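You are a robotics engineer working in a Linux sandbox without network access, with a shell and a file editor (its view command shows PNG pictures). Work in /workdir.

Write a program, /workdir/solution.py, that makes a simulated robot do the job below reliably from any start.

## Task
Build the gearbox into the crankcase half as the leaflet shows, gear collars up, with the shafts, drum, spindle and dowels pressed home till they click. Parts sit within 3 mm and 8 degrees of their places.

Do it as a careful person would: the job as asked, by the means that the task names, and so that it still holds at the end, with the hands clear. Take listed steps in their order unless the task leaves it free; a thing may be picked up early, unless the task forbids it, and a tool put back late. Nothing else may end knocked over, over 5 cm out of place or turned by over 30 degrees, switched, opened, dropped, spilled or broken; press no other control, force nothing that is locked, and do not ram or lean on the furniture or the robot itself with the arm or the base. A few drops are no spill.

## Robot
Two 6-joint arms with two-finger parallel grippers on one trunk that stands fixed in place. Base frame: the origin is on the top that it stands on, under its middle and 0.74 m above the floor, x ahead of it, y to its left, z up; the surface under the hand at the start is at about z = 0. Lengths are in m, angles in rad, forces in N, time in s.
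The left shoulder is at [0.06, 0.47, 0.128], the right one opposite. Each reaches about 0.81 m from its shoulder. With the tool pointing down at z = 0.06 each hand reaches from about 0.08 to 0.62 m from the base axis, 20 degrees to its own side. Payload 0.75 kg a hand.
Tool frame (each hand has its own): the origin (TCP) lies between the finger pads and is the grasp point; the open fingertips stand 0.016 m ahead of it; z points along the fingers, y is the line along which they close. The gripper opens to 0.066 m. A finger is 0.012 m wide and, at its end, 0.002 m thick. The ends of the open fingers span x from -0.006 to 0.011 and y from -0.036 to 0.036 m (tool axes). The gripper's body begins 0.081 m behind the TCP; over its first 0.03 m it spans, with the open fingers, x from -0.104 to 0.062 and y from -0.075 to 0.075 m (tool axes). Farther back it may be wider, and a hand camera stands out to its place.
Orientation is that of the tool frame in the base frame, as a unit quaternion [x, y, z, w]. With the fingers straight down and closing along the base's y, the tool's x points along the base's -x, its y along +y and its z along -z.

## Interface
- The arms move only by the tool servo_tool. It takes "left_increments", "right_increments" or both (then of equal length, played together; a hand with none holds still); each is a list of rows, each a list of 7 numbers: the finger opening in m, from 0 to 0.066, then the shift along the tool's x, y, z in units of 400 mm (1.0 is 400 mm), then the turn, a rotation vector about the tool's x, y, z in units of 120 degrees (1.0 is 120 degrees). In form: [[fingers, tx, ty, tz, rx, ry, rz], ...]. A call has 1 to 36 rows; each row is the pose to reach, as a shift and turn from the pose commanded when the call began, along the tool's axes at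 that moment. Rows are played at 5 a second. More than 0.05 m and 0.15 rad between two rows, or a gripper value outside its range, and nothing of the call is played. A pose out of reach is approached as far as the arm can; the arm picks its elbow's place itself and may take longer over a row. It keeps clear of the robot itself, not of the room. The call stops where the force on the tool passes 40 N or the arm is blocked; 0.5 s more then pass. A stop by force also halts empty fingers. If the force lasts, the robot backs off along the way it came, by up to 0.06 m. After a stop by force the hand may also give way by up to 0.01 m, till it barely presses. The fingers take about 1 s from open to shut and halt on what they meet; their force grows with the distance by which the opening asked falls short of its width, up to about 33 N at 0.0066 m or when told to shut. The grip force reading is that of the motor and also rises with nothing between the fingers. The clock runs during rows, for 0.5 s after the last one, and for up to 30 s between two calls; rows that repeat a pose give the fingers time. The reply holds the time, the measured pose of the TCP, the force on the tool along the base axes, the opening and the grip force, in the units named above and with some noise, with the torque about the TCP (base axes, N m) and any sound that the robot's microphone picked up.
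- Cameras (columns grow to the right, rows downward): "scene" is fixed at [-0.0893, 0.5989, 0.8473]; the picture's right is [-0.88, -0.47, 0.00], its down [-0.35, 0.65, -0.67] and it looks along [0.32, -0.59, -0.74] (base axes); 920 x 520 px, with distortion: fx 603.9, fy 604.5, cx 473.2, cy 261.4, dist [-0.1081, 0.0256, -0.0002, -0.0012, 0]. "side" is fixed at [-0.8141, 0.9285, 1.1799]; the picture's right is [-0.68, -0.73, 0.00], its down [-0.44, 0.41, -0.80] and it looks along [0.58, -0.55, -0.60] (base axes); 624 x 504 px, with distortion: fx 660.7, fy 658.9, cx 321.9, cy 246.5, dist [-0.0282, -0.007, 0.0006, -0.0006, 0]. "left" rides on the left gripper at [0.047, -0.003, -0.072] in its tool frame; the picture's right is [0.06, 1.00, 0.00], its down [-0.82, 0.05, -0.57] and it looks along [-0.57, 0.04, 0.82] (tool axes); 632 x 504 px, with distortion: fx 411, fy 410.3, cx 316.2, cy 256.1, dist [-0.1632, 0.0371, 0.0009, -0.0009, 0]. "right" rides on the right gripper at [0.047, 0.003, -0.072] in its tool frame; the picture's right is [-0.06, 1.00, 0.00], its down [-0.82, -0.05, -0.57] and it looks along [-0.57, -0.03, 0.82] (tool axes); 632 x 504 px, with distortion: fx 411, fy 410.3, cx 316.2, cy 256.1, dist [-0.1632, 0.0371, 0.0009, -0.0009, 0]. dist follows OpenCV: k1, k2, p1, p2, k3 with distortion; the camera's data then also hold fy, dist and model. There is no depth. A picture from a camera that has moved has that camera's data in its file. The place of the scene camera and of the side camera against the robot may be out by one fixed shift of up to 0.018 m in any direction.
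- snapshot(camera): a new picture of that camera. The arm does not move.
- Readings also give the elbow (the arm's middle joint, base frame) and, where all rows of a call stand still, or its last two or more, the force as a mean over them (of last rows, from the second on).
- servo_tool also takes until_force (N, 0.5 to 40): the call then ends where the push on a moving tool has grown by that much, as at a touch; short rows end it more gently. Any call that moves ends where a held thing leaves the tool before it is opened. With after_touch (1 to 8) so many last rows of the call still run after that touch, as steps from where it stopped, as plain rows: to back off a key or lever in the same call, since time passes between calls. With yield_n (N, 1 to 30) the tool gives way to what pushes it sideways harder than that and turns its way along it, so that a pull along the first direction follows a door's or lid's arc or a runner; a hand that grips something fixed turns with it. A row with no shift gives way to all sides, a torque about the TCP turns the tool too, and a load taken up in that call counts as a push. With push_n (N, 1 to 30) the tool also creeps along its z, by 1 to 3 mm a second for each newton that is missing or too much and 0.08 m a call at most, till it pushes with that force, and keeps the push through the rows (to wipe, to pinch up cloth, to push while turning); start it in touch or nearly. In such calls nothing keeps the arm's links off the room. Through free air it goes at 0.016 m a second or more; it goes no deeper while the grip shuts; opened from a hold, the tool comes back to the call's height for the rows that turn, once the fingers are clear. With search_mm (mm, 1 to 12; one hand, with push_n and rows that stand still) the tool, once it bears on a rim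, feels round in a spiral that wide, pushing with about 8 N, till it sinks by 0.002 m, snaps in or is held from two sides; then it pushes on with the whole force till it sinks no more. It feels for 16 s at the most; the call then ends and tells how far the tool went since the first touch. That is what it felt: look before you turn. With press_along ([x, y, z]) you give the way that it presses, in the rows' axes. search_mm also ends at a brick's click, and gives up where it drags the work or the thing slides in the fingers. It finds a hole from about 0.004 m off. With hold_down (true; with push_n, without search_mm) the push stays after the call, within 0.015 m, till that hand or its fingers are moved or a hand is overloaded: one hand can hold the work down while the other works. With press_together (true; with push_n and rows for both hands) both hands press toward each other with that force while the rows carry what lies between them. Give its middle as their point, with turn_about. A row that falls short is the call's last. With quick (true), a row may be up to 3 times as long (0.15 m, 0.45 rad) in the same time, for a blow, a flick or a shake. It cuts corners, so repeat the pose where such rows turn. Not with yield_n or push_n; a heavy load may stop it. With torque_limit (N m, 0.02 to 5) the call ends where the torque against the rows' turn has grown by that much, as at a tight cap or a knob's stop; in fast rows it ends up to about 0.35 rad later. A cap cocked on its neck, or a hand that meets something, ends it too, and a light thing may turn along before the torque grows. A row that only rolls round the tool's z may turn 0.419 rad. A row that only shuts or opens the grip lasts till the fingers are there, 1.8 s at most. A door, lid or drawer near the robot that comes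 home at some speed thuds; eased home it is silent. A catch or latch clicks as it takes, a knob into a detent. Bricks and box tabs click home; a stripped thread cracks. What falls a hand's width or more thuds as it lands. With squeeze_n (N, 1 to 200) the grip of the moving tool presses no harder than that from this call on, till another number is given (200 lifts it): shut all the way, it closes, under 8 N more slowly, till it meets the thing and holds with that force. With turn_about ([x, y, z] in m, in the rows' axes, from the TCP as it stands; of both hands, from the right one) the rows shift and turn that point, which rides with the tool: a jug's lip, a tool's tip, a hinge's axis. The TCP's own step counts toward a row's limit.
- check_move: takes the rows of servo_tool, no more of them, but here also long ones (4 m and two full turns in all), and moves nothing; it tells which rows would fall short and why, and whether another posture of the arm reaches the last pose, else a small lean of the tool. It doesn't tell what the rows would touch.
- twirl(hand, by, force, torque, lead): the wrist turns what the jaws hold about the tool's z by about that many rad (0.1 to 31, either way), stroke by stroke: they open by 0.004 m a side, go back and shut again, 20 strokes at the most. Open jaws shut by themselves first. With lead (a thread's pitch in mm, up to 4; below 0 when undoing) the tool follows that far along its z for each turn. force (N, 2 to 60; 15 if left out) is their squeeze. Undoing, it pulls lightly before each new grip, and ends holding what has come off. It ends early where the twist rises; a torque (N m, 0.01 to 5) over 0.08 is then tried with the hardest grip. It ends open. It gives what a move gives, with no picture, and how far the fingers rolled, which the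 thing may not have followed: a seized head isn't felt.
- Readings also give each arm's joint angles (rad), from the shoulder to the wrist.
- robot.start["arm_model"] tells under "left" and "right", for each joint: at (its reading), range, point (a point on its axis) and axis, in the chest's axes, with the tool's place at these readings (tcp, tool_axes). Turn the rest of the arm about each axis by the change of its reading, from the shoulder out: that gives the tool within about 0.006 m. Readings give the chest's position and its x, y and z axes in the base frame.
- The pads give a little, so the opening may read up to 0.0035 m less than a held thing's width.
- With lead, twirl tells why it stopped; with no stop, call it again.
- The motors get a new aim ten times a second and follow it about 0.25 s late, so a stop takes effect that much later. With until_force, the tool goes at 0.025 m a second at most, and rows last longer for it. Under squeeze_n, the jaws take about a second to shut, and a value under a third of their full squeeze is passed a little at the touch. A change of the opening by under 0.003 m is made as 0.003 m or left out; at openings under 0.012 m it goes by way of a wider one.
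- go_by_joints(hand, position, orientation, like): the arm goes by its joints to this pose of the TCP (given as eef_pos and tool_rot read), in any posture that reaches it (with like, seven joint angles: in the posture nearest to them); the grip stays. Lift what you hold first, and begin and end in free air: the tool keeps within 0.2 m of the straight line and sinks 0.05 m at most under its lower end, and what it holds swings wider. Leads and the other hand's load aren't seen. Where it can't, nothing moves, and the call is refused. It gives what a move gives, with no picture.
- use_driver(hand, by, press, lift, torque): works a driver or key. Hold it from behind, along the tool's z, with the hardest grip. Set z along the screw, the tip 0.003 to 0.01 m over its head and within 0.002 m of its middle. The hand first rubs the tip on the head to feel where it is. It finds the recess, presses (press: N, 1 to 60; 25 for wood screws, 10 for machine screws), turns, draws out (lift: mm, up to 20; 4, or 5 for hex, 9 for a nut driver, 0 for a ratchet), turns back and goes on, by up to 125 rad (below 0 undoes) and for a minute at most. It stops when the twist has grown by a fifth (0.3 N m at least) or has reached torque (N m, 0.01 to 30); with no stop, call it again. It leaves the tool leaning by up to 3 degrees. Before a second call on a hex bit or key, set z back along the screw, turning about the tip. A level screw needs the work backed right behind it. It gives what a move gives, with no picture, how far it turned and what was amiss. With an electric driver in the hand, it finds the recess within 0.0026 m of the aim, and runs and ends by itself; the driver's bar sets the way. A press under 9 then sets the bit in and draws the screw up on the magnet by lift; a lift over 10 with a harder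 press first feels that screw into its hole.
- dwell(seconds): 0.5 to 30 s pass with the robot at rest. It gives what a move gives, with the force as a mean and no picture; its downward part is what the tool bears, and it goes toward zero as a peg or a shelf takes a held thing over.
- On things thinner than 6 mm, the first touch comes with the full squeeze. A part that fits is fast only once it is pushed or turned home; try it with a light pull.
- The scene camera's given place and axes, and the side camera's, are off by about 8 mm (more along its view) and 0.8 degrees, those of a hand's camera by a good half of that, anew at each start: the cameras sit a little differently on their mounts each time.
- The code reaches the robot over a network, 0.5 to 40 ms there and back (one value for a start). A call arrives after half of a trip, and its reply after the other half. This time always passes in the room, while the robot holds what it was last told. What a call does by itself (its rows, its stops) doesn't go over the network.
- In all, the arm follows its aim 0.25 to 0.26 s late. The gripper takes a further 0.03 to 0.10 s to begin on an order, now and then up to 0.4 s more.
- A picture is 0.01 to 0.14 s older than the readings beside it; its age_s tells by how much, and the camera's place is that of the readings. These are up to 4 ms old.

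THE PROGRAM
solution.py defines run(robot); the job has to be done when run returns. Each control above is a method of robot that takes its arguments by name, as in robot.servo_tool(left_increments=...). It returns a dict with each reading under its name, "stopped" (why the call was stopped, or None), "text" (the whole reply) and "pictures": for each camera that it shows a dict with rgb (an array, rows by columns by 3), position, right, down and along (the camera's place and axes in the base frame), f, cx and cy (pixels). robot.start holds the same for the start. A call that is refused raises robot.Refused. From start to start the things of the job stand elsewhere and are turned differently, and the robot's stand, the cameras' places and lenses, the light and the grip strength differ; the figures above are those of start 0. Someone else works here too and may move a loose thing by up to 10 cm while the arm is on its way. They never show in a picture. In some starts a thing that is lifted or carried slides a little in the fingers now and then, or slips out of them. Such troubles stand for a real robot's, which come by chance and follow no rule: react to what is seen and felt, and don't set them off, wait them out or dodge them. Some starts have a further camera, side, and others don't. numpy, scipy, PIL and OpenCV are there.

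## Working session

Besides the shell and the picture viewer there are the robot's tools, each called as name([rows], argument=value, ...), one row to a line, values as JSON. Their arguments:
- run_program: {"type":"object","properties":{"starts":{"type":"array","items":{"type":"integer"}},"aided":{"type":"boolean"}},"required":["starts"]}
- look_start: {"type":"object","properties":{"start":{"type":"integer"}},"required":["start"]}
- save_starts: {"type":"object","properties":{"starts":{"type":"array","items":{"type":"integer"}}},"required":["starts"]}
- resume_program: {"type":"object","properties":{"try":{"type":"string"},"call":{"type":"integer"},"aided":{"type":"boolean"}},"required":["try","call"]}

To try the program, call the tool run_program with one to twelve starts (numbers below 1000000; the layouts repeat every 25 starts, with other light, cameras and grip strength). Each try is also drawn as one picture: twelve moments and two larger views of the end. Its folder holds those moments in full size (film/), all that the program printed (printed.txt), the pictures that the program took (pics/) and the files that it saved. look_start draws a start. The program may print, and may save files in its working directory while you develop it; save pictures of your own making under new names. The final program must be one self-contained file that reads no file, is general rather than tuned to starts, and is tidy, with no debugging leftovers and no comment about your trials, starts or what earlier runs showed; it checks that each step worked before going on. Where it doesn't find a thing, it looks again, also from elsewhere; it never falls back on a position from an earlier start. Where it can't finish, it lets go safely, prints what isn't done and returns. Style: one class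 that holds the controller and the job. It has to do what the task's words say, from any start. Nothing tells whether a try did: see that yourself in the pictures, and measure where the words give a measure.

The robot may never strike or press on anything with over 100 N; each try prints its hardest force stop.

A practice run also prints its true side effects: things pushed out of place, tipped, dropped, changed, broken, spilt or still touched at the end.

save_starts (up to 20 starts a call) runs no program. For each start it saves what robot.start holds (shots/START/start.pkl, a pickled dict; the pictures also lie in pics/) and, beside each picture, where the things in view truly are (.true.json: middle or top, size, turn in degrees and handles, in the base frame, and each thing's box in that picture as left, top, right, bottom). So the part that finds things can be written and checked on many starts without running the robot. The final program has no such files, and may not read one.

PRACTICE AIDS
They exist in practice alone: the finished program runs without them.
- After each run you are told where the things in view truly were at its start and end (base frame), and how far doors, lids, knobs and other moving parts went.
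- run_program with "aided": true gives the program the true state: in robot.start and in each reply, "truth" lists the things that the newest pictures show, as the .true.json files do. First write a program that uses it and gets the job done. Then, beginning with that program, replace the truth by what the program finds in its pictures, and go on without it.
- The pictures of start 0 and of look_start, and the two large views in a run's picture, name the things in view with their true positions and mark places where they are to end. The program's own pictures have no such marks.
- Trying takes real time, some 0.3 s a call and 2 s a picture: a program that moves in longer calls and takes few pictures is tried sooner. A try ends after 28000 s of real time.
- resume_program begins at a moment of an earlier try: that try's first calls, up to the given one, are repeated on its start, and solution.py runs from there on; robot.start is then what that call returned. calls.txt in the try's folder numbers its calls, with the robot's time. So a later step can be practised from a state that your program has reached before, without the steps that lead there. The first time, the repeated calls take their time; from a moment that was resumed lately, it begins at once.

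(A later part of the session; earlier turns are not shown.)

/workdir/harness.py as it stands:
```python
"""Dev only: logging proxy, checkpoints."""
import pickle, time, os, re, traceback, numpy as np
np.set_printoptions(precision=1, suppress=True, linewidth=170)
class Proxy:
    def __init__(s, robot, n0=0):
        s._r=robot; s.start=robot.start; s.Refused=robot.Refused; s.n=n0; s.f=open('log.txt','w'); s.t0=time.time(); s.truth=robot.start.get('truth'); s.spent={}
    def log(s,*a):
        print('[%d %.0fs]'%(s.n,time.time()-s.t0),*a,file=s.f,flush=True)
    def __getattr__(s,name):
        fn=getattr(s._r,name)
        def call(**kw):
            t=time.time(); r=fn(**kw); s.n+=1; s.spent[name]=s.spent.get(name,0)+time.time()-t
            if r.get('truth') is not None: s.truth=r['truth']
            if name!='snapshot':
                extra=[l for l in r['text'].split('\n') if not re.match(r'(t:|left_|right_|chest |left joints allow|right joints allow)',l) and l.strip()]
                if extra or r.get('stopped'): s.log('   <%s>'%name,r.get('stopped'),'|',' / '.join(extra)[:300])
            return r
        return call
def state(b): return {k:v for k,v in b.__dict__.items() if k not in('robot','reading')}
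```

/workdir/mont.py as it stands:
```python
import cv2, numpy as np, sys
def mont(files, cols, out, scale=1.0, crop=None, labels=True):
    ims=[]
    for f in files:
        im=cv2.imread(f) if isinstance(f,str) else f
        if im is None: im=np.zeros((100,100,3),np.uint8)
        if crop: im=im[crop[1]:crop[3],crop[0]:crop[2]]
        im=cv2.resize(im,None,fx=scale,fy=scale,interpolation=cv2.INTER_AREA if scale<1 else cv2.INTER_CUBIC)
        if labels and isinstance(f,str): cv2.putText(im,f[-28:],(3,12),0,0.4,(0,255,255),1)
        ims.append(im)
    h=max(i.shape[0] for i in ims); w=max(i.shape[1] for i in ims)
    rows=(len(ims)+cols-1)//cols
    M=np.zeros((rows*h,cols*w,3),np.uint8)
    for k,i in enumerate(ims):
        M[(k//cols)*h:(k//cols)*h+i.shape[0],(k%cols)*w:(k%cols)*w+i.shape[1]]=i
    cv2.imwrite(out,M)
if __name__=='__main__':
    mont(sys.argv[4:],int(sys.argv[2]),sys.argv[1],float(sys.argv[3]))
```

```bash
cd /workdir && sed -n 1500,2019p gearbox.py
```

```text
        centre = shift(*carry(pose, shape.middle))
        return freedoms(pose, centre, (reach, reach, 3 * propped), (5 * propped, 5 * propped, 5))

    def examine(self, views, shape, pose):
        """Fits a resting part to the views, first by its silhouette and then by its edges, and scores the result."""
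        for reach in (10, 4):
            flat = shift(*carry(pose, shape.middle) * [1, 1, 0]) @ levelled(shape, pose)
            fit, pose = match_silhouette(views[0], shape, settled(shape, flat, self.ground), reach)
        views = [view for view in views if match_silhouette(view, shape, pose, 8)[0] > 0.75 * fit] or views
        pose, found = fit_part(views, shape, pose, self.resting_freedom(shape, pose, max(1.5, shape.height / 20)))
        score = found + np.mean([match_silhouette(view, shape, pose, 1)[0] for view in views])
        if shape.kind == "gear" and abs(pose[2, 2]) < 0.7:
            score -= 0.2
        elif shape.kind == "gear":
            score += 0.7 * teeth_fit(views, shape, pose) - 0.55 if shape.colour == STEEL else 0.3
        return Record(pose=drum_by_grooves(views, pose) if shape.kind == "drum" else pose, found=found, score=score,
                      plausible=(found > 0.25 or fit > 0.5) and not self.in_case(shape, pose))

    def identify(self, views, spot, names):
        """What may lie near a spot: for the likeliest of the parts named, a score and a pose."""
        views = best_views(views, spot, 36, 3)
        floor, guesses, readings = shift(*spot[:2], np.median(self.ground[cells_near(spot, 8)])), [], {}
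        colours = tints_at(views[0], floor[:3, 3] + GRID[:16, :16] - GRID[8, 8])
        fallen = {part.name for part in self.parts if part.fallen and not part.built}
        for name in names:
            shape = MODELS[name]
            if np.mean(colours == shape.colour) > 0.08:
                matches = sorted((match_silhouette(views[0], shape, floor @ pose, 45 if shape.kind == "shaft" else 20)
                                  for pose in resting_poses(shape, name in fallen)), key=first)
                best_of_each_way = {pose[2, 2] > 0.7: pose for fit, pose in matches if fit > 0.25}
                guesses.append((matches[-1][0], best_of_each_way.values(), name))
        for _, poses, name in sorted(guesses, key=lambda guess: -guess[0])[:3]:
            shape = MODELS[name]
            ways = [way for pose in poses for way in look_alikes(shape, pose, name in fallen)]
            fits = [fit for fit in (self.examine(views, shape, way) for way in ways) if fit.plausible]
            if fits:
                best = max(fits, key=lambda fit: fit.found - 0.1 * (fit.pose[2, 2] < -0.7) if shape.kind == "gear"
                           else fit.score)
                readings[name] = best.score, best.pose
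        return readings

    def note(self, readings):
        """Keeps what may lie at a place, unless it is doubtful or something surer is noted there."""
        for name, centre in self.mistakes:
            if name in readings and np.linalg.norm(carry(readings[name][1], MODELS[name].middle) - centre) < 12:
                readings[name] = readings[name][0] - 0.45, readings[name][1]
        readings = {name: reading for name, reading in readings.items() if reading[0] > self.least_score}
        if not readings:
            return None
        name, (score, pose) = max(readings.items(), key=lambda item: item[1][0])
        find = Record(readings=readings, score=score, centre=carry(pose, MODELS[name].middle),
                      reach=min(np.ptp(MODELS[name].skin, axis=0)[:2].max(), 30))
        rivals = [other for other in self.finds
                  if np.linalg.norm(other.centre - find.centre) < (other.reach + find.reach) / 2.3]
        if all(other.score < score for other in rivals):
            self.finds = [other for other in self.finds if not any(other is rival for rival in rivals)] + [find]
        return find

    def remember(self, part, pose):
        """Notes where a part is known to be."""
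        self.finds = [find for find in self.finds if find is not part.find]
        self.filled = self.filled & ~cells_near(carry(pose, part.model.middle), 20)
        part.find, part.built = self.note({part.name: (9.0, pose)}), False
        self.share_out()

    def share_out(self):
        """Gives each part that isn't built in the find that suits it best, or none.

        A part that has been in the fingers can't be a thing that has lain on the bench all along.
        """
        parts = [part for part in self.parts if not part.built and part is not self.held]
        untouched = self.filled & ~widened(relief([*self.fixtures, *self.racks.values()]) > 0, 22)
        scores = np.array([[(find.readings.get(part.name, (0,))[0] + 0.001 * (find is part.find))
                            * (part.hand is None or not untouched[cells_of(find.centre)]) for find in self.finds]
                           + [0.01] * len(parts) for part in parts])
        for part, column in zip(parts, linear_sum_assignment(scores, maximize=True)[1] if parts else ()):
            part.find = self.finds[column] if column < len(self.finds) else None
            part.pose = part.find.readings[part.name][1] if part.find else None
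        known = widened(relief([part for part in self.parts if part.pose is not None]) > 0, 22)
        strange = cv2.blur(np.float32(untouched & ~known), (8, 8))[::8, ::8] > 0.4
        posts = [disc(11, 0, 40, x, y) for x, y, _ in GRID[::8, ::8][strange]]
        self.clutter = [Record(pose=np.eye(4), solids=posts)] if posts else []

    def take_stock(self, views):
        """Notes the parts that these views show in the racks or lying loose; gives the spots where something lies."""
        lost = {part.name for part in self.parts if part.pose is None}
        for index, rack in self.racks.items():
            for name, score, pose in self.slot_fits(views, RACKS[index], rack.pose, lost):
                self.note({name: (score, pose)})
        shares, on_rack = chart(views, 3.5 + self.ground), widened(self.ground > PLATE_TOP + 4, 5)
        seen = shares[BENCH:].any(0)
        clear = ~widened(~seen, 14)
        bare = shares[BENCH] + shares[RED] * self.on_plate(GRID, 3) + shares[BROWN] * on_rack
        self.filled, self.unchecked = self.filled & (bare < 0.5), self.unchecked & ~clear
        self.finds = [find for find in self.finds
                      if find.centre[2] > 20 or bare[cells_near(find.centre, 12)].mean() < 0.9]
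        self.share_out()
        housing = Record(pose=self.case, solids=CASE[1:])
        fixed = widened(relief([*self.fixtures[:1], housing, *self.fixtures[2:]]) > 0, 5)
        density = cv2.GaussianBlur(np.float32((1 - bare) * (seen & ~fixed)), (0, 0), 3)
        peaks = (density == cv2.dilate(density, np.ones((11, 11)))) & (density > 0.27) & clear & WORK_AREA
        loose = [part for part in self.parts
                 if not part.built and (part.pose is None or part.pose[2, 2] < 0.7 or part.pose[2, 3] < 3)]
        spots = []
        for spot in GRID[peaks][np.argsort(-density[peaks])]:
            names = {part.name for part in loose if part.fallen or not on_rack[cells_of(spot)]}
            if names and all(np.linalg.norm(spot - other) > 16 for other in spots):
                spots.append(spot)
                self.note(self.identify(views, spot, sorted(names)))
        self.share_out()
        return spots

    def survey(self, views):
        """Maps the bench from the views given and from a round of views taken from above all that may stand on it."""
        self.fixtures += [Record(pose=np.eye(4), solids=[block((100, 0), (700, 0), 900, 0, 115)]),
                          Record(pose=self.case @ shift(170, 0) @ turn(Y * 25 * DEG),
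                                 solids=[block((0, 0), (250, 0), 500, 0, 320)])]
        views = views + [view for view in (self.look_at((x, y, 0)) for x, y in SURVEY) if view]
        del self.fixtures[1:]
        self.map_bench(views)

    def map_bench(self, views):
        shares = chart(views, 3.5 + PLATE_TOP * self.on_plate(GRID))
        self.find_surroundings(shares)
        self.find_racks(views)
        self.filled, self.unchecked = shares[BENCH:].any(0) & (shares[BENCH] < 0.35) & WORK_AREA, WORK_AREA
        for spot in self.take_stock(views):
            if all(np.linalg.norm((find.centre - spot)[:2]) > 30 for find in self.finds):
                self.unchecked = self.unchecked | cells_near(spot, 25)

    def search(self, missing, near):
        """Looks over the unchecked places, those near a point first, and then anew over the whole bench."""
        views = []
        for distance, self.least_score in ((250, 0.85), (290, 0.78), (220, 0.7)):
            while missing():
                self.unchecked = self.unchecked & (relief(self.fixtures[:1] + self.fixtures[2:]) == 0)
                interest = cv2.GaussianBlur(np.float32(self.unchecked), (0, 0), 14)
                interest *= self.unchecked / (1 + (np.linalg.norm(GRID - near, axis=-1) / 200) ** 2)
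                if interest.max() < 0.004:
                    break
                place = GRID[np.unravel_index(interest.argmax(), interest.shape)]
                self.unchecked = self.unchecked & ~cells_near(place, 35)
                view = self.look_at(place, distance)
                if view:
                    views = views[-3:] + [view]
                    self.find_racks(views)
                    self.take_stock([view])
            if not missing():
                return True
            self.unchecked, self.mistakes = WORK_AREA, self.mistakes[-1:]
        return False

    # ------------------------------------------------------------ handling

    def forget(self, part, mistaken=False):
        """Gives up a part's place, so that it is looked for around there."""
        print(f"Looking for the {part.name} again.")
        self.finds = [other.find for other in self.parts
                      if other is not part and any(find is other.find for find in self.finds)]
        self.mistakes += [(part.name, carry(part.pose, part.model.middle))] * mistaken
        self.last_seen = carry(part.pose, part.model.middle) * [1, 1, 0]
        part.built = part.ends_known = False
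        self.unchecked = self.unchecked | (cells_near(self.last_seen, 130) & WORK_AREA)
        self.share_out()

    def refit_resting(self, view, part, reach):
        """Measures anew where a part rests; gives how far off that was, or inf if it isn't there."""
        shape, before = part.model, part.pose
        freedom = np.r_[self.resting_freedom(shape, before, reach), freedoms(before, np.eye(4), (0, 0, 1.0), (0, 0, 0))]
        pose, found = fit_part([view], shape, before, freedom)
        if found < (0.25 if pose[2, 2] > -0.7 else 0.17):
            return np.inf
        part.pose = pose
        part.find.readings = {part.name: (2.0, pose)}
        return np.linalg.norm(carry(pose, shape.middle) - carry(before, shape.middle))

    def refit_held(self, view, part):
        """Measures anew how a part sits in the fingers, and looks farther along the pads if it has slid."""
        pads, pivoted = view.tool @ shift(2, 0, 11), twist_of(inverse(part.grip) @ part.first_grip)[4]
        roll = [np.r_[0, 0, 0, Z * 3.5 * DEG]] * (part.model.kind == "fork")

        def fit_from(start, shifts, turns):
            return fit_part([view], part.model, start, np.array([*freedoms(start, pads, shifts, turns), *roll]))

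        before = pads @ turn(Y * 0.7 * pivoted) @ inverse(pads) @ view.tool @ inverse(part.first_grip)
        pose, found = fit_from(before, (1.2, 0.4, 1.2), (0.5, 3, 0.5))
        best, slides = found, np.arange(-28, 17, 4) if part.model.height > 50 else (0, -4)
        for slide, pivot in product(slides, (0, -12, 12)) if found < 0.87 * part.clarity else ():
            start = pads @ turn(Y * pivot * DEG) @ inverse(pads) @ view.tool @ inverse(part.grip) @ shift(z=slide)
            other, share = fit_from(start, (2.5, 0.6, 2.5), (0.5, 5, 0.5))
            slid = np.linalg.norm(carry(other @ inverse(before), pads[:3, 3]) - pads[:3, 3])
            merit = share - 0.04 - 0.02 * np.sqrt(slid)
            if merit > max(best, 0.2):
                best, pose, found, part.first_grip = merit, other, share, inverse(other) @ view.tool
        part.clarity = found
        if found > 0.22:
            part.grip = inverse(pose) @ view.tool
        return found > 0.22

    def drift(self, view, place):
        """How far a place in the case lies, by this picture, from where the calibration has it."""
        body = [(*solid[:6], 24, solid[7]) for solid in CASE if solid[5] > 0 and 24 < solid[7] != 54]
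        profiles = list(CASE_RINGS)
        for part in self.parts:
            if part.built:
                x, y, z = carry(inverse(self.case), part.pose[:3, 3])
                body += [disc(radius, bottom + z, top + z, x, y) for *_, radius, bottom, top in part.solids if radius]
                profiles += [(line + (x, y), top + z, top + z) for line, low, top in part.model.profiles if low == top]
        assembly = Record(body=body, profiles=profiles, bore=0)
        hidden = finger_mask(view).astype(np.uint8)
        for points in self.held.model.corners if self.held else ():
            hull = project(view, carry(view.tool @ inverse(self.held.grip), points * [1.15, 1.15, 1]))
            cv2.fillConvexPoly(hidden, cv2.convexHull(hull.astype(np.int32)), 1)
        view = altered(view, edges=np.where(hidden, 0, edge_field(view)), hidden=hidden > 0)
        chance = 2.2 / np.sqrt(len(visible_edges(view, assembly, self.case, 1.0)[0]) + 1)
        for reach, enough in ((1.5, 0.27), (4.0, 0.2)):
            freedom = freedoms(self.case, shift(*place), (reach, reach, 0.7 * reach), (0.25, 0.25, 0.25))
            pose, found = fit_part([view], assembly, self.case, freedom)
            if found > enough + chance:
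                return carry(pose @ inverse(self.case), place) - place
        return np.zeros(3)

    def pick(self, part, plan):
        """Takes a part and lifts it clear; tells whether it is in the fingers."""
        hand, pads, guided = plan.hand, Z * 10, self.in_case(part.model, part.pose)
        stance, lined_up = inverse(part.pose) @ plan.stance, inverse(part.pose) @ plan.pose
        self.make_way(hand)
        self.opening[hand] = plan.opening if guided else max(plan.opening, 50)
        self.mishaps.append((hand, plan.stance))
        if not self.travel(hand, shift(z=42) @ plan.stance):
            return False
        view = self.look(hand)
        if guided:
            part.pose = shift(*self.drift(view, part.pose[:3, 3])) @ part.pose
        moved = self.refit_resting(view, part, 1.0 if guided else 3.5)
        if moved < np.inf or guided:
            self.opening[hand] = min(self.opening[hand], plan.opening + 14)
            self.glide(hand, shift(z=17) @ part.pose @ stance)
            moved = self.refit_resting(self.look(hand), part, 1.0 if guided else 1.5)
        self.set_fingers(hand, plan.opening)
        aim = carry(part.pose @ stance, pads) - Z * plan.sink
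        if (moved < 4 or guided) and self.close_in(hand, pads, aim, 0.7, 1.2):
            self.set_fingers(hand, 0)
        if not -4 < self.width(hand) - plan.width < 2:
            doubtful = moved == np.inf or not (guided or self.fell_short())
            self.set_fingers(hand, plan.opening)
            self.glide(hand, shift(z=40) @ self.tool(hand))
            if doubtful:
                self.forget(part, mistaken=True)
            return False
        self.mishaps.pop()
        self.filled = self.filled & ~widened(relief([part]) > 0, 22)
        part.pose = part.pose @ lined_up
        x, _, z = carry(inverse(part.pose @ plan.grip) @ self.tool(hand), pads) - pads
        part.grip = part.first_grip = plan.grip @ shift(x, 0, z)
        part.hand, part.width, part.clarity = hand, self.width(hand), 0.7
        self.held, self.finds = part, [find for find in self.finds if find is not part.find]
        self.glide(hand, shift(z=25) @ self.tool(hand), 6)
        self.refit_held(self.look(hand), part)
        return True

    def let_go(self, part, pose):
        """Opens the fingers on a part that is to end at this pose, and draws them off it."""
        hand = part.hand
        self.set_fingers(hand, min(66, part.width + 8))
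        part.pose, self.held = pose, None
        self.glide(hand, shift(z=22) @ self.tool(hand))

    def rise(self, hand, height):
        """Raises the fingertips to a height, if they are below it."""
        lowest = carry(self.tool(hand), hand_skin(self.width(hand)))[:, 2].min()
        if lowest < height - 2:
            self.glide(hand, within_reach(hand, shift(z=height - lowest) @ self.tool(hand)), 16)

    def lay_down(self, part, pose):
        """Sets the held part down where it rests at this pose."""
        hand, middle = part.hand, part.model.middle
        self.travel(hand, shift(z=25) @ pose @ part.grip)
        self.refit_held(self.look(hand), part)
        self.glide(hand, shift(z=14) @ pose @ part.grip, 5)
        point, place = carry(inverse(part.grip), middle), carry(pose, middle)
        self.touch_down(hand, point, place + Z * max(0.0, RACK_TOP - pose[2, 3]) * (part.model.kind == "shaft"))
        self.lower(hand, point, place[2] - 0.5, 3)
        self.lean_on(hand, point, 0)
        self.let_go(part, pose)
        self.rise(hand, pose[2, 3] + part.model.height + 30)
        if 0.3 < pose[2, 2] < 0.9:
            self.forget(part)
        else:
            self.remember(part, pose)

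    def feel_in(self, part, foot, mouth):
        """Leans on the held part, harder and harder, until it sinks into an opening; tells whether it did."""
        least, forces = ENTRY[part.model.kind]
        place = carry(self.tool(part.hand), foot)
        for force in forces + forces[-1:] * 3:
            before, place = place, self.lean_on(part.hand, foot, force)
            if np.hypot(*(place - mouth)[:2]) > 7 or self.reading["stopped"]:
                break
            if place[2] < mouth[2] - least:
                return True
            if force == forces[-1] and place[2] > before[2] - 0.4:
                break
        return False

    def ease_down(self, part, bottom):
        """Lowers a part that has entered to a height; gives how much too high it stays.

        A fork whose prongs land on the collar is lifted, measured anew and lowered at another angle.
        """
        hand, force, fork = part.hand, ENTRY[part.model.kind][1][1], part.model.kind == "fork"
        for angle in (None, 0, 1.3, -1.3, 2.6, -2.6) if fork else (None,):
            if angle is not None:
                self.glide(hand, shift(z=5) @ self.tool(hand), 3)
                self.refit_held(self.look(hand), part)
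                pose = self.case @ part.stage.seat @ turn(Z * angle * DEG)
                pose[:3, 3] = (self.tool(hand) @ inverse(part.grip))[:3, 3] + Z
                self.glide(hand, pose @ part.grip, 3)
            foot = inverse(part.grip)[:3, 3]
            height = self.lower(hand, foot, bottom, force)
            height = self.lean_on(hand, foot, force)[2] if fork else height
            self.lean_on(hand, foot, 0)
            if height < bottom + 1.8:
                break
        return max(0.0, height - bottom)

    def hover(self, part, pose):
        """Holds a part at a pose, as the camera confirms it; gives the last picture."""
        for _ in range(3):
            self.glide(part.hand, pose @ part.grip, 5)
            view = self.look(part.hand)
            seen = self.refit_held(view, part)
            miss = twist_of(inverse(pose) @ view.tool @ inverse(part.grip))
            if seen and np.linalg.norm(miss[:3]) < 5 and np.linalg.norm(miss[3:]) < 2.5 * DEG:
                break
            pose = shift(z=3) @ pose
        return view

    def stands_in(self, part, mouth):
        """Presses a held shaft on into its bore; tells whether it clicked or else is seen to stand in there."""
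        if part.drop < 5:
            self.bear_down(part.hand, inverse(part.grip)[:3, 3])
        if self.clicked or part.drop >= 5:
            return self.clicked
        self.refit_held(self.look(part.hand), part)
        pose = self.tool(part.hand) @ inverse(part.grip)
        return np.hypot(*(pose[:2, 3] - mouth[:2])) < 6 and pose[2, 3] < mouth[2] - 3 and pose[2, 2] > np.cos(8 * DEG)

    def insert(self, part, goal):
        """Brings the held part over its place and feels it in; gives the pose that it is to end in, or None."""
        hand, release, limit = part.hand, None, 0.0
        for _ in range(12):
            if release is None or self.release_cost(part, part, goal, release) > limit:
                cost, release = self.best_release(part, part, goal)
                if cost > 90:
                    break
                mouth, misses, limit = shift(z=goal.entry - release[2, 3]) @ release, [], cost + 10
                if not self.travel(hand, shift(z=35) @ mouth @ part.grip):
                    break
                self.refit_held(self.look(hand), part)
            view = self.hover(part, shift(z=15) @ mouth)
            foot, place = inverse(part.grip)[:3, 3], mouth[:3, 3] + self.drift(view, mouth[:3, 3])
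            aim = place + likeliest_offset(misses, unit(place - view.camera[:3, 3]))
            misses.append(self.touch_down(hand, foot, aim) - place)
            if self.feel_in(part, foot, place) or self.clicked:
                excess = self.ease_down(part, place[2] + release[2, 3] - goal.entry)
                part.drop = excess + release[2, 3] - goal.pose[2, 3]
                if part.model.kind not in ("shaft", "drum") or self.stands_in(part, place):
                    return shift(z=goal.pose[2, 3] - release[2, 3]) @ release
            self.glide(hand, shift(z=place[2] + 22 - self.lean_on(hand, foot, 0)[2]) @ self.tool(hand), 6)
        return None

    def bear_down(self, hand, point):
        """Presses down with a point of the tool, harder and harder, until there is a click."""
        start = carry(self.tool(hand), point)
        for force in () if self.clicked else (8, 13, 17, 21, 25, 28):
            travel = self.lean_on(hand, point, force) - start
            if (self.clicked or self.reading["stopped"] or self.reading[hand + "_wrist_force"][2] > 31
                    or np.hypot(travel[0], travel[1]) > 5 or travel[2] < -10):
                break
        self.lean_on(hand, point, 0)

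    def press_home(self, part):
        """Presses on a part's top with the shut fingertips till it clicks; tells whether it was there at all."""
        top, tip = carry(part.pose, Z * (part.model.height + 2)), np.array([2.5, 0, 16])
        stances = [(hand, shift(*top) @ pointing_down(heading * DEG, lean * DEG) @ shift(*-tip))
                   for lean in (0, 8, -8, 15, -15, 25) for heading in range(0, 360, 15) for hand in SIDE]
        costs = [self.stance_cost(hand, pose, (0,), 30, part) + 2 * (hand != part.hand) for hand, pose in stances]
        hand, stance = stances[np.argmin(costs)]
        self.make_way(hand)
        self.opening[hand], touched, tolerance = 0, False, 0.0
        for _ in range(4):
            self.travel(hand, shift(z=20) @ stance)
            aim = top + self.drift(self.look(hand), top)
            self.touch_down(hand, tip, aim)
            touched = touched or self.lean_on(hand, tip, 7)[2] > aim[2] - 5
            self.bear_down(hand, tip)
            bore = carry(self.tool(hand), tip) - aim
            self.rise(hand, top[2] + 30)
            if self.clicked or np.hypot(bore[0], bore[1]) < tolerance and abs(bore[2]) < 4:
                break
            tolerance += 1.5
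        self.rise(hand, 145)
        return touched

    def find_on_post(self, view, part):
        """Where a picture shows a part, at its place or hung up above it; None if it doesn't."""
        kind, seat, fits = part.model.kind, shift(*self.drift(view, part.pose[:3, 3])) @ part.pose, []
        for height in np.arange(0, max(part.drop + 5, 7 * (kind == "fork")), 3):
            start = shift(z=height) @ seat
            freedom = freedoms(start, start, (0.3, 0.3, 0.8), (0.5 + height / 3, 0.5 + height / 3, 3))
            pose, found = fit_part([view], part.model, start, freedom)
            may_be_bare = kind == "washer" and part.drop > 10 and height < 5
            if may_be_bare and fit_part([view], BARE_COLLAR, seat, freedom)[1] > found:
                continue
            fits.append((found - (0.08 + height / 700) * (height > 0), pose))
            if height == 0 and found > 0.4 and kind != "fork":
                break
        found, pose = max(fits, key=first)
        return part.pose @ inverse(seat) @ pose if found > (0.22 if kind == "gear" else 0.28) else None

    # ------------------------------------------------------------ the job

    def put_back(self, part):
        """Sets the held part down where it came from or, if that was in the case, on a free place."""
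        places = [part.pose]
        if self.in_case(part.model, part.pose):
            rest = levelled(part.model, part.pose)
            places = [shift(*place) @ turn(Z * angle * DEG) @ rest for place in self.free_places(part.pose)[:10]
                      for angle in range(0, 360, 30)]
        costs = [self.stance_cost(part.hand, pose @ part.grip, (part.width + 8,), 40, part) for pose in places]
        self.lay_down(part, places[np.argmin(costs)])

    def secure(self, part, view, felt_in):
        """Makes sure that a part which has left the fingers at its place is home, or else notes where it is."""
        seat, pressed, seen = part.pose, part.model.kind in PRESSED, view and self.find_on_post(view, part)
        self.rise(part.hand, 145)
        if seen is None and not (felt_in and pressed):
            view = self.look_at(seat[:3, 3], 200, 35)
            seen = view and self.find_on_post(view, part)
        if seen is None and felt_in and (pressed or part.drop < max(part.stage.drops) + 2.5):
            seen = seat
        if seen is not None and pressed:
            touched = self.clicked or self.press_home(part)
            part.built = self.clicked
            seen = (end_for_end(part.model, seat) if part.model.kind == "dowel" else seat) if touched else None
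        elif seen is not None:
            part.built = seen[2, 3] < seat[2, 3] + 2.5
        if not part.built and seen is None:
            self.forget(part)
        elif not part.built:
            part.ends_known = True
            self.remember(part, seen)

    def deliver(self, part, goal):
        """Brings the held part to its goal in the case."""
        hand, seat = part.hand, self.insert(part, goal)
        if seat is None:
            self.mishaps.append((hand, part.pose @ part.grip))
            self.put_back(part)
            return
        self.let_go(part, seat)
        part.built = self.clicked and part.model.kind in PRESSED
        if not part.built:
            self.secure(part, None if part.model.kind == "fork" else self.look(hand), felt_in=True)
        self.rise(hand, 145)

    def recover(self):
        """Sees where a part that has slipped from the fingers is, or where to look for it."""
        part, self.held = self.held, None
        hand, tool, seat = part.hand, self.tool(part.hand), self.case @ part.stage.seat
        part.pose, part.fallen = tool @ inverse(part.grip), True
        self.rise(hand, 145)
        if np.linalg.norm((part.pose - seat)[:2, 3]) < 20:
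            part.pose, part.drop = seat, (part.stage.entry - seat[2, 3]) * (part.model.kind not in PRESSED)
            self.secure(part, None, felt_in=False)
        else:
            self.forget(part)

    def build_in(self, part):
        """Does one stage of the leaflet; tells whether it is done."""
        for _ in range(14):
            if part.built or not self.search(lambda: part.pose is None, self.last_seen):
                break
            plan, self.clicked = self.plan_stage(part), False
            try:
                if plan.cost == np.inf:
                    self.forget(part, mistaken=True)
                elif not self.pick(part, plan):
                    continue
                elif plan.goal.entry is None:
                    self.lay_down(part, plan.goal.pose)
                else:
                    self.deliver(part, plan.goal)
            except InterruptedError as slip:
                print(slip)
                self.recover()
        return part.built

    def run(self):
        try:
            self.survey(self.calibrate())
            self.search(lambda: any(part.pose is None for part in self.parts), self.case[:3, 3] * [1, 1, 0])
            for part in self.parts:
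                if not self.build_in(part):
                    break
        except (self.robot.Refused, LookupError, ValueError) as trouble:
            print("Stopped:", trouble)
            with suppress(InterruptedError):
                if self.held:
                    self.put_back(self.held)
            self.held = None
        for hand in SIDE:
            self.park(hand)
        missing = [part.name for part in self.parts if not part.built]
        print("Not built in: " + ", ".join(missing) if missing else "The gearbox is built.")


def run(robot):
    GearboxBuilder(robot).run()
```

```bash
cd /workdir && cat exp.py | head -220; cat show.py; cat ov.py
```

```text
from gearbox import *
from harness import *
import gearbox,sys
def hl(T):
    h=np.arctan2(-T[0,1],T[1,1]); return round(h/DEG),round(np.arctan2(T[0,2]*np.cos(h)+T[1,2]*np.sin(h),-T[2,2])/DEG)
FIT=[]; _fit=gearbox.fit_part
def _f(*a,**k):
    r=_fit(*a,**k); FIT.append((a[2],*r)); del FIT[:-3]; return r
gearbox.fit_part=_f
DROPS={}
class Exp(GearboxBuilder):
    def log(s,*a): s.robot.log(*a)
    def keep(s,view,tag,part,before,after,extra=''):
        v=Record(**{k:x for k,x in vars(view).items() if k not in('channels','edges','hidden','tints')}); v.tag=tag; v.n=s.robot.n; v.name=part.name; v.expect=before; v.fitted=after
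        v.rgb=cv2.imencode('.jpg',v.rgb,[1,97])[1]
        c=carry(after,part.model.middle); d=twist_of(inverse(view.tool)@after@inverse(before)@view.tool); msg=''
        ts=[t for t in s.robot.truth or [] if t['name']==part.name]
        if ts:
            t=min(ts,key=lambda t:np.linalg.norm(1000*np.array(t['centre'])-c)); msg='truth-fit %s tilt %s yaw %.0f'%(1000*np.array(t['centre'])-c,t['tilt'],t['yaw'])
        s.log('  ',tag,'moved',after[:3,3]-before[:3,3],'rot',d[3:]/DEG,'tilt %.1f'%(np.arccos(after[2,2].clip(-1,1))/DEG),'found %.2f'%FIT[-1][2],msg,extra)
        os.makedirs('v',exist_ok=True); pickle.dump(v,open('v/%03d.pkl'%v.n,'wb'))
    def refit_resting(s,v,p,*a):
        b=p.pose; r=super().refit_resting(v,p,*a); s.keep(v,'rest',p,b,p.pose,'MISSING'*int(r==np.inf)); return r
    def refit_held(s,v,p):
        g=p.grip; r=super().refit_held(v,p); s.keep(v,'held',p,v.tool@inverse(g),v.tool@inverse(p.grip),'w %.1f'%v.width); return r
    def find_on_post(s,v,p):
        r=super().find_on_post(v,p); s.keep(v,'seat',p,*FIT[-1][:2],'drop %.1f -> '%p.drop+('NOT SEEN' if r is None else 'up %.1f'%(r[2,3]-p.pose[2,3]))); return r
    def touch_down(s,h,pt,place):
        s.aim=place; r=super().touch_down(h,pt,place); s.log('   TAP',s.robot.n-s.n_in,'to',carry(s.tool(h),pt)-place,'q2 %.2f'%s.joints(h)[2]); return r
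    def lean_on(s,h,pt,f):
        r=super().lean_on(h,pt,f)
        if f: s.log('     lean',f,r-getattr(s,'aim',0),'F',np.round(s.reading.get(h+'_mean force',s.reading[h+'_wrist_force'])))
        return r
    def lower(s,h,pt,bottom,f):
        n=s.robot.n; r=super().lower(h,pt,bottom,f); s.log('   lower',s.robot.n-n,'to %.1f'%bottom,'got %.1f'%r); return r
    def send(s,h,poses,way,hold=1,touching=False):
        a=s.joints(h); l=s.lead[h].copy(); c=s.command(h)
        try: return super().send(h,poses,way,hold,touching)
        finally:
            with open('sends.pkl','ab') as f: pickle.dump((s.robot.n,h,a,l,c,poses[-1],way,s.joints(h),touching,bool(s.reading['stopped'] or s.fell_short()),s.held is not None,sys._getframe(1).f_code.co_name),f)
    def recover(s):
        s.log('SLIPPED',s.held.name,'width',s.width(s.held.hand),'at',s.tool(s.held.hand)[:3,3]); super().recover()
    def forget(s,p,**k):
        s.log('FORGET',p.name); super().forget(p,**k)
    def build_in(s,part):
        k=[p is part for p in s.parts].index(True); checkpoint(s,k); s.k=k; r=super().build_in(part); s.log('STAGE',k,part.name,'done' if r else 'FAILED'); return r
    def pick(s,part,plan):
        r=super().pick(part,plan)
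        if r and DROPS.get(s.k) and DROPS[s.k][-1]!='T':
            h=DROPS[s.k].pop(); h,tilt=h if isinstance(h,tuple) else (h,0); hand=part.hand
            s.glide(hand,within_reach(hand,shift(z=h-25)@s.tool(hand)),16)
            if tilt:
                T=s.tool(hand); c=T[:3,3]; opts=[shift(*c)@turn(turn(Z*a)[:3,0]*tilt*DEG)@shift(*-c)@T for a in np.arange(0,6.28,.4)]
                s.glide(hand,min(opts,key=lambda P:s.stance_cost(hand,P,(30,),0,part)+abs(s.joints_for(hand,P)-s.joints(hand)).sum()),16)
            s.drop_now(part,(h,tilt))
        return r
    def drop_now(s,part,why):
        s.log('FORCED DROP',why); s.set_fingers(part.hand,min(66,part.width+14)); s.set_fingers(part.hand,0); raise InterruptedError()
    def hover(s,part,pose):
        if DROPS.get(s.k): DROPS[s.k].pop(); s.drop_now(part,'over target')
        return super().hover(part,pose)
    def drift(s,v,p):
        r=super().drift(v,p); s.log('   drift',r,'%.2f'%FIT[-1][2]); return r
    def plan_stage(s,part):
        t=time.time(); p=super().plan_stage(part)
        s.log('plan',part.name,carry(part.pose,part.model.middle),'axis',part.pose[:3,2],'cost %.1f'%p.cost,*([p.hand,hl(p.stance),"risk %.0f"%p.risk,'to',p.goal.pose[:3,3]] if p.cost<np.inf else []),'%.0fs'%(time.time()-t)); return p
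    def look_at(s,place,*a):
        v=super().look_at(place,*a); x,y=np.round(place[:2])
        if a:
            s.log('look_down',x,y,*a,v and v.hand,'missing',[p.name for p in s.parts if p.pose is None])
            if v:
                os.makedirs('v',exist_ok=True); w=Record(**{k:x for k,x in vars(v).items() if k!='channels'},tag='search',n=s.robot.n); w.rgb=cv2.imencode('.jpg',v.rgb,[1,97])[1]; pickle.dump(w,open('v/%03d.pkl'%w.n,'wb'))
        return v
    def map_bench(s,views):
        pickle.dump(([Record(**{k:x for k,x in vars(v).items() if k!='channels'}) for v in views],s.case,s.offsets,s.mount),open('survey.pkl','wb')); super().map_bench(views)
    def close_in(s,h,pt,place,*a,**k):
        n=s.robot.n; r=super().close_in(h,pt,place,*a,**k); e=carry(s.tool(h),pt)-place; s.n_in=s.robot.n
        if not a[1:] or a[1]!=2.0: s.log('   close_in',s.robot.n-n,'->',e)
        return r
    def set_fingers(s,h,o):
        T=s.tool(h); super().set_fingers(h,o); s.log('   fingers %.0f -> %.1f'%(o,s.width(h)),'tool moved',s.tool(h)[:3,3]-T[:3,3])
def checkpoint(b,k):
    pickle.dump((k,b.robot.n,state(b)),open('ck%02d.pkl'%k,'wb')); b.log('== checkpoint',k)
def boot(robot,cls,ck=None):
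    if ck:
        k,n,st=pickle.load(open('/workdir/runs/'+ck,'rb')); b=cls(Proxy(robot,n)); b.__dict__.update(st)
        for p in b.parts: p.model=MODELS[p.name]; p.solids=p.model.solids; p.stage=p.__dict__.get('stage')
        return b,k
    return cls(Proxy(robot)),None

def main(robot,ck=None,stages=None,cls=Exp):
    b,k=boot(robot,cls,ck)
    try:
        if k is None and stages is None: return b.run()
        if k is None:
            b.survey(b.calibrate()); b.log('case',b.case[:3,3])
            b.search(lambda: any(p.pose is None for p in b.parts),b.case[:3,3]*[1,1,0])
        for k in stages or range(k,len(STAGES)):
            if not b.build_in(b.parts[k]):
                print('FAILED',k,STAGES[k].name)
                if not DROPS: break
    except Exception:
        b.log(traceback.format_exc()); print(traceback.format_exc()[-600:])
class GiveUp(Exception): pass
class Limited(Exp):
    def look_at(s,*a):
        s.looks=getattr(s,'looks',-99)+1
        if s.looks>14: raise GiveUp()
        v=super().look_at(*a)
        if getattr(s,'k',None) is not None:
            s.log('   TRUTH',[(np.round(1000*np.array(t['centre'])),t.get('tilt')) for t in s.robot.truth or [] if t['name']==s.parts[s.k].name])
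        return v
    def build_in(s,part):
        s.looks=0
        try: return super().build_in(part)
        except GiveUp:
            s.log('STAGE',s.k,part.name,'FAILED'); part.built=True; part.pose=s.case@part.stage.seat; s.unchecked=s.unchecked&False; s.share_out(); return False
"""Dev: montage of saved views. usage: show.py run n n n..."""
import sys,glob,pickle
from gearbox import *
from mont import mont
def load(run,n):
    v=pickle.load(open(glob.glob(f'/workdir/runs/{run}*/v/{int(n):03d}.pkl')[0],'rb'))
    if v.rgb.ndim<3: v.rgb=cv2.imdecode(v.rgb,1)
    return v
def bright(v): return (255*(v.rgb[...,::-1]/255.)**.75).astype(np.uint8).copy()
def overlay(v,shape,poses,size=320,scale=1.5,text=''):
    pts=[project(v,carry(T,visible_edges(v,shape,T,1.)[0])) for T in poses]
    allp=np.concatenate(pts); c=(allp.min(0)+allp.max(0))/2 if len(allp) else np.array([316,200.])
    if len(allp): scale=min(4,size/(np.ptp(allp,axis=0).max()+30))
    M=np.array([[scale,0,size/2-c[0]*scale],[0,scale,size/2-c[1]*scale]]); im=cv2.warpAffine(bright(v),M,(size,size),flags=cv2.INTER_CUBIC)
    for p,col in zip(pts[::-1],((0,255,0),(0,0,255),(255,0,0))):
        for q in p*scale+M[:,2]: cv2.circle(im,tuple((q*16).round().astype(int)),8,col,-1,cv2.LINE_AA,4)
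    cv2.putText(im,text,(3,14),0,.45,(0,255,255),1); return im
def prep(v): v.channels=colour_channels(v.rgb); return v
if __name__=='__main__':
    ims=[]
    for n in sys.argv[2:]:
        v=load(sys.argv[1],n); im=bright(v); cv2.putText(im,f'{n} {v.tag}',(3,14),0,.5,(0,255,255),1); ims.append(im)
    mont(ims,3,'/workdir/tmp/m.png')
"""Dev: overlays (red expected, green fitted). usage: ov.py run n n n..."""
from show import *
ims=[]
for n in sys.argv[2:]:
    v=prep(load(sys.argv[1],n)); ims.append(overlay(v,MODELS[v.name],[v.expect,v.fitted],400,text=f'{n} {v.tag} {v.name}'))
mont(ims,4,'/workdir/tmp/m.png')
```

```bash
cd /workdir && for s in 16 20; do echo == $s; grep -n -i "strainer" runs/064_start$s/log.txt | head -40; done
```

```text
== 16
242:[415 776s] plan oil strainer [ 372.9 -340.6   33. ] axis [0. 0. 1.] cost 6.3 right (165, 20) risk 0 to [334.   19.7  27. ] 0s
252:[431 787s] SLIPPED oil strainer width 0.0 at [ 373.3 -342.2  127.3]
253:[432 787s] FORGET oil strainer
254:[434 789s] look_down 374.0 -342.0 250 right missing ['oil strainer']
256:[436 793s] look_down 378.0 -440.0 250 right missing ['oil strainer']
258:[438 798s] look_down 276.0 -316.0 250 right missing ['oil strainer']
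260:[440 802s] look_down 480.0 -444.0 250 right missing ['oil strainer']
262:[443 808s] look_down 280.0 124.0 250 left missing ['oil strainer']
264:[445 814s] look_down 146.0 190.0 250 left missing ['oil strainer']
266:[447 817s] look_down 270.0 322.0 250 left missing ['oil strainer']
268:[449 821s] look_down 158.0 124.0 250 left missing ['oil strainer']
270:[451 824s] look_down 574.0 146.0 250 left missing ['oil strainer']
272:[454 830s] look_down 374.0 -342.0 290 right missing ['oil strainer']
274:[456 833s] look_down 256.0 -400.0 290 right missing ['oil strainer']
276:[456 850s] plan oil strainer [ 370.7 -408.8    2.5] axis [ 1.  -0.3 -0. ] cost 29.4 right (165, 10) risk 0 to [ 183.6 -135.6    2.5] 16s
280:[462 856s] FORGET oil strainer
281:[464 858s] look_down 370.0 -408.0 250 right missing ['oil strainer']
283:[466 861s] look_down 348.0 -506.0 250 right missing ['oil strainer']
285:[468 863s] look_down 272.0 -382.0 250 right missing ['oil strainer']
287:[468 865s] STAGE 16 oil strainer FAILED
== 20
237:[396 758s] plan oil strainer [ 427.1 -322.5   33. ] axis [0. 0. 1.] cost 6.2 right (-4, 20) risk 0 to [283.9 -28.6  27. ] 0s
247:[413 772s] SLIPPED oil strainer width 0.0 at [ 427.2 -321.1  100.2]
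248:[414 773s] FORGET oil strainer
249:[416 775s] look_down 428.0 -322.0 250 right missing ['oil strainer']
251:[418 777s] look_down 434.0 -228.0 250 right missing ['oil strainer']
253:[420 779s] look_down 328.0 -348.0 250 right missing ['oil strainer']
255:[420 783s] plan oil strainer [ 429.4 -321.8   33. ] axis [0. 0. 1.] cost 6.2 right (-4, 20) risk 0 to [283.9 -28.6  27. ] 0s
274:[452 812s] plan oil strainer [282.4 -28.2  56.1] axis [-0.1  0.   1. ] cost 6.5 right (-2, 20) risk 0 to [283.9 -28.6  27. ] 1s
282:[464 822s] plan oil strainer [278.5 -28.3  53.9] axis [-0.1  0.   1. ] cost 6.9 right (176, -10) risk 0 to [283.9 -28.6  27. ] 2s
290:[477 833s] plan oil strainer [278.5 -28.1  54.7] axis [-0.1  0.   1. ] cost 7.5 left (-92, 30) risk 0 to [283.9 -28.6  27. ] 2s
298:[495 845s] plan oil strainer [274.4 -28.7  54.7] axis [-0.1  0.   1. ] cost 8.0 right (-91, 10) risk 0 to [283.9 -28.6  27. ] 1s
306:[508 857s] plan oil strainer [270.9 -28.1  54.5] axis [-0.1  0.   1. ] cost 9.0 right (179, 20) risk 0 to [283.9 -28.6  27. ] 2s
314:[520 867s] FORGET oil strainer
315:[522 869s] look_down 272.0 -26.0 250 right missing ['oil strainer']
317:[522 873s] plan oil strainer [191.2 -13.1   2.5] axis [-0.2 -1.   0. ] cost 14.9 right (-101, -30) risk 0 to [120. 100.   0.] 2s
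330:[556 898s] plan oil strainer [120. 100.  17.] axis [0. 0. 1.] cost 7.8 left (-120, 30) risk 0 to [283.9 -28.6  27. ] 0s
334:[562 903s] FORGET oil strainer
335:[564 906s] look_down 120.0 100.0 250 left missing ['oil strainer']
337:[566 910s] look_down 200.0 40.0 250 left missing ['oil strainer']
339:[568 918s] look_down 106.0 198.0 250 left missing ['oil strainer']
341:[570 926s] look_down 350.0 38.0 250 left missing ['oil strainer']
343:[572 935s] look_down 80.0 -2.0 250 left missing ['oil strainer']
345:[575 941s] look_down 280.0 -124.0 250 right missing ['oil strainer']
347:[578 948s] look_down 514.0 202.0 250 left missing ['oil strainer']
349:[581 955s] look_down 380.0 -50.0 250 right missing ['oil strainer']
351:[583 963s] look_down 536.0 -342.0 250 right missing ['oil strainer']
353:[585 967s] look_down 518.0 -236.0 250 right missing ['oil strainer']
355:[585 968s] plan oil strainer [ 425.1 -323.8   33. ] axis [0. 0. 1.] cost 6.3 right (-3, 20) risk 0 to [283.9 -28.6  27. ] 0s
360:[592 973s] FORGET oil strainer
361:[592 973s] STAGE 16 oil strainer FAILED
```

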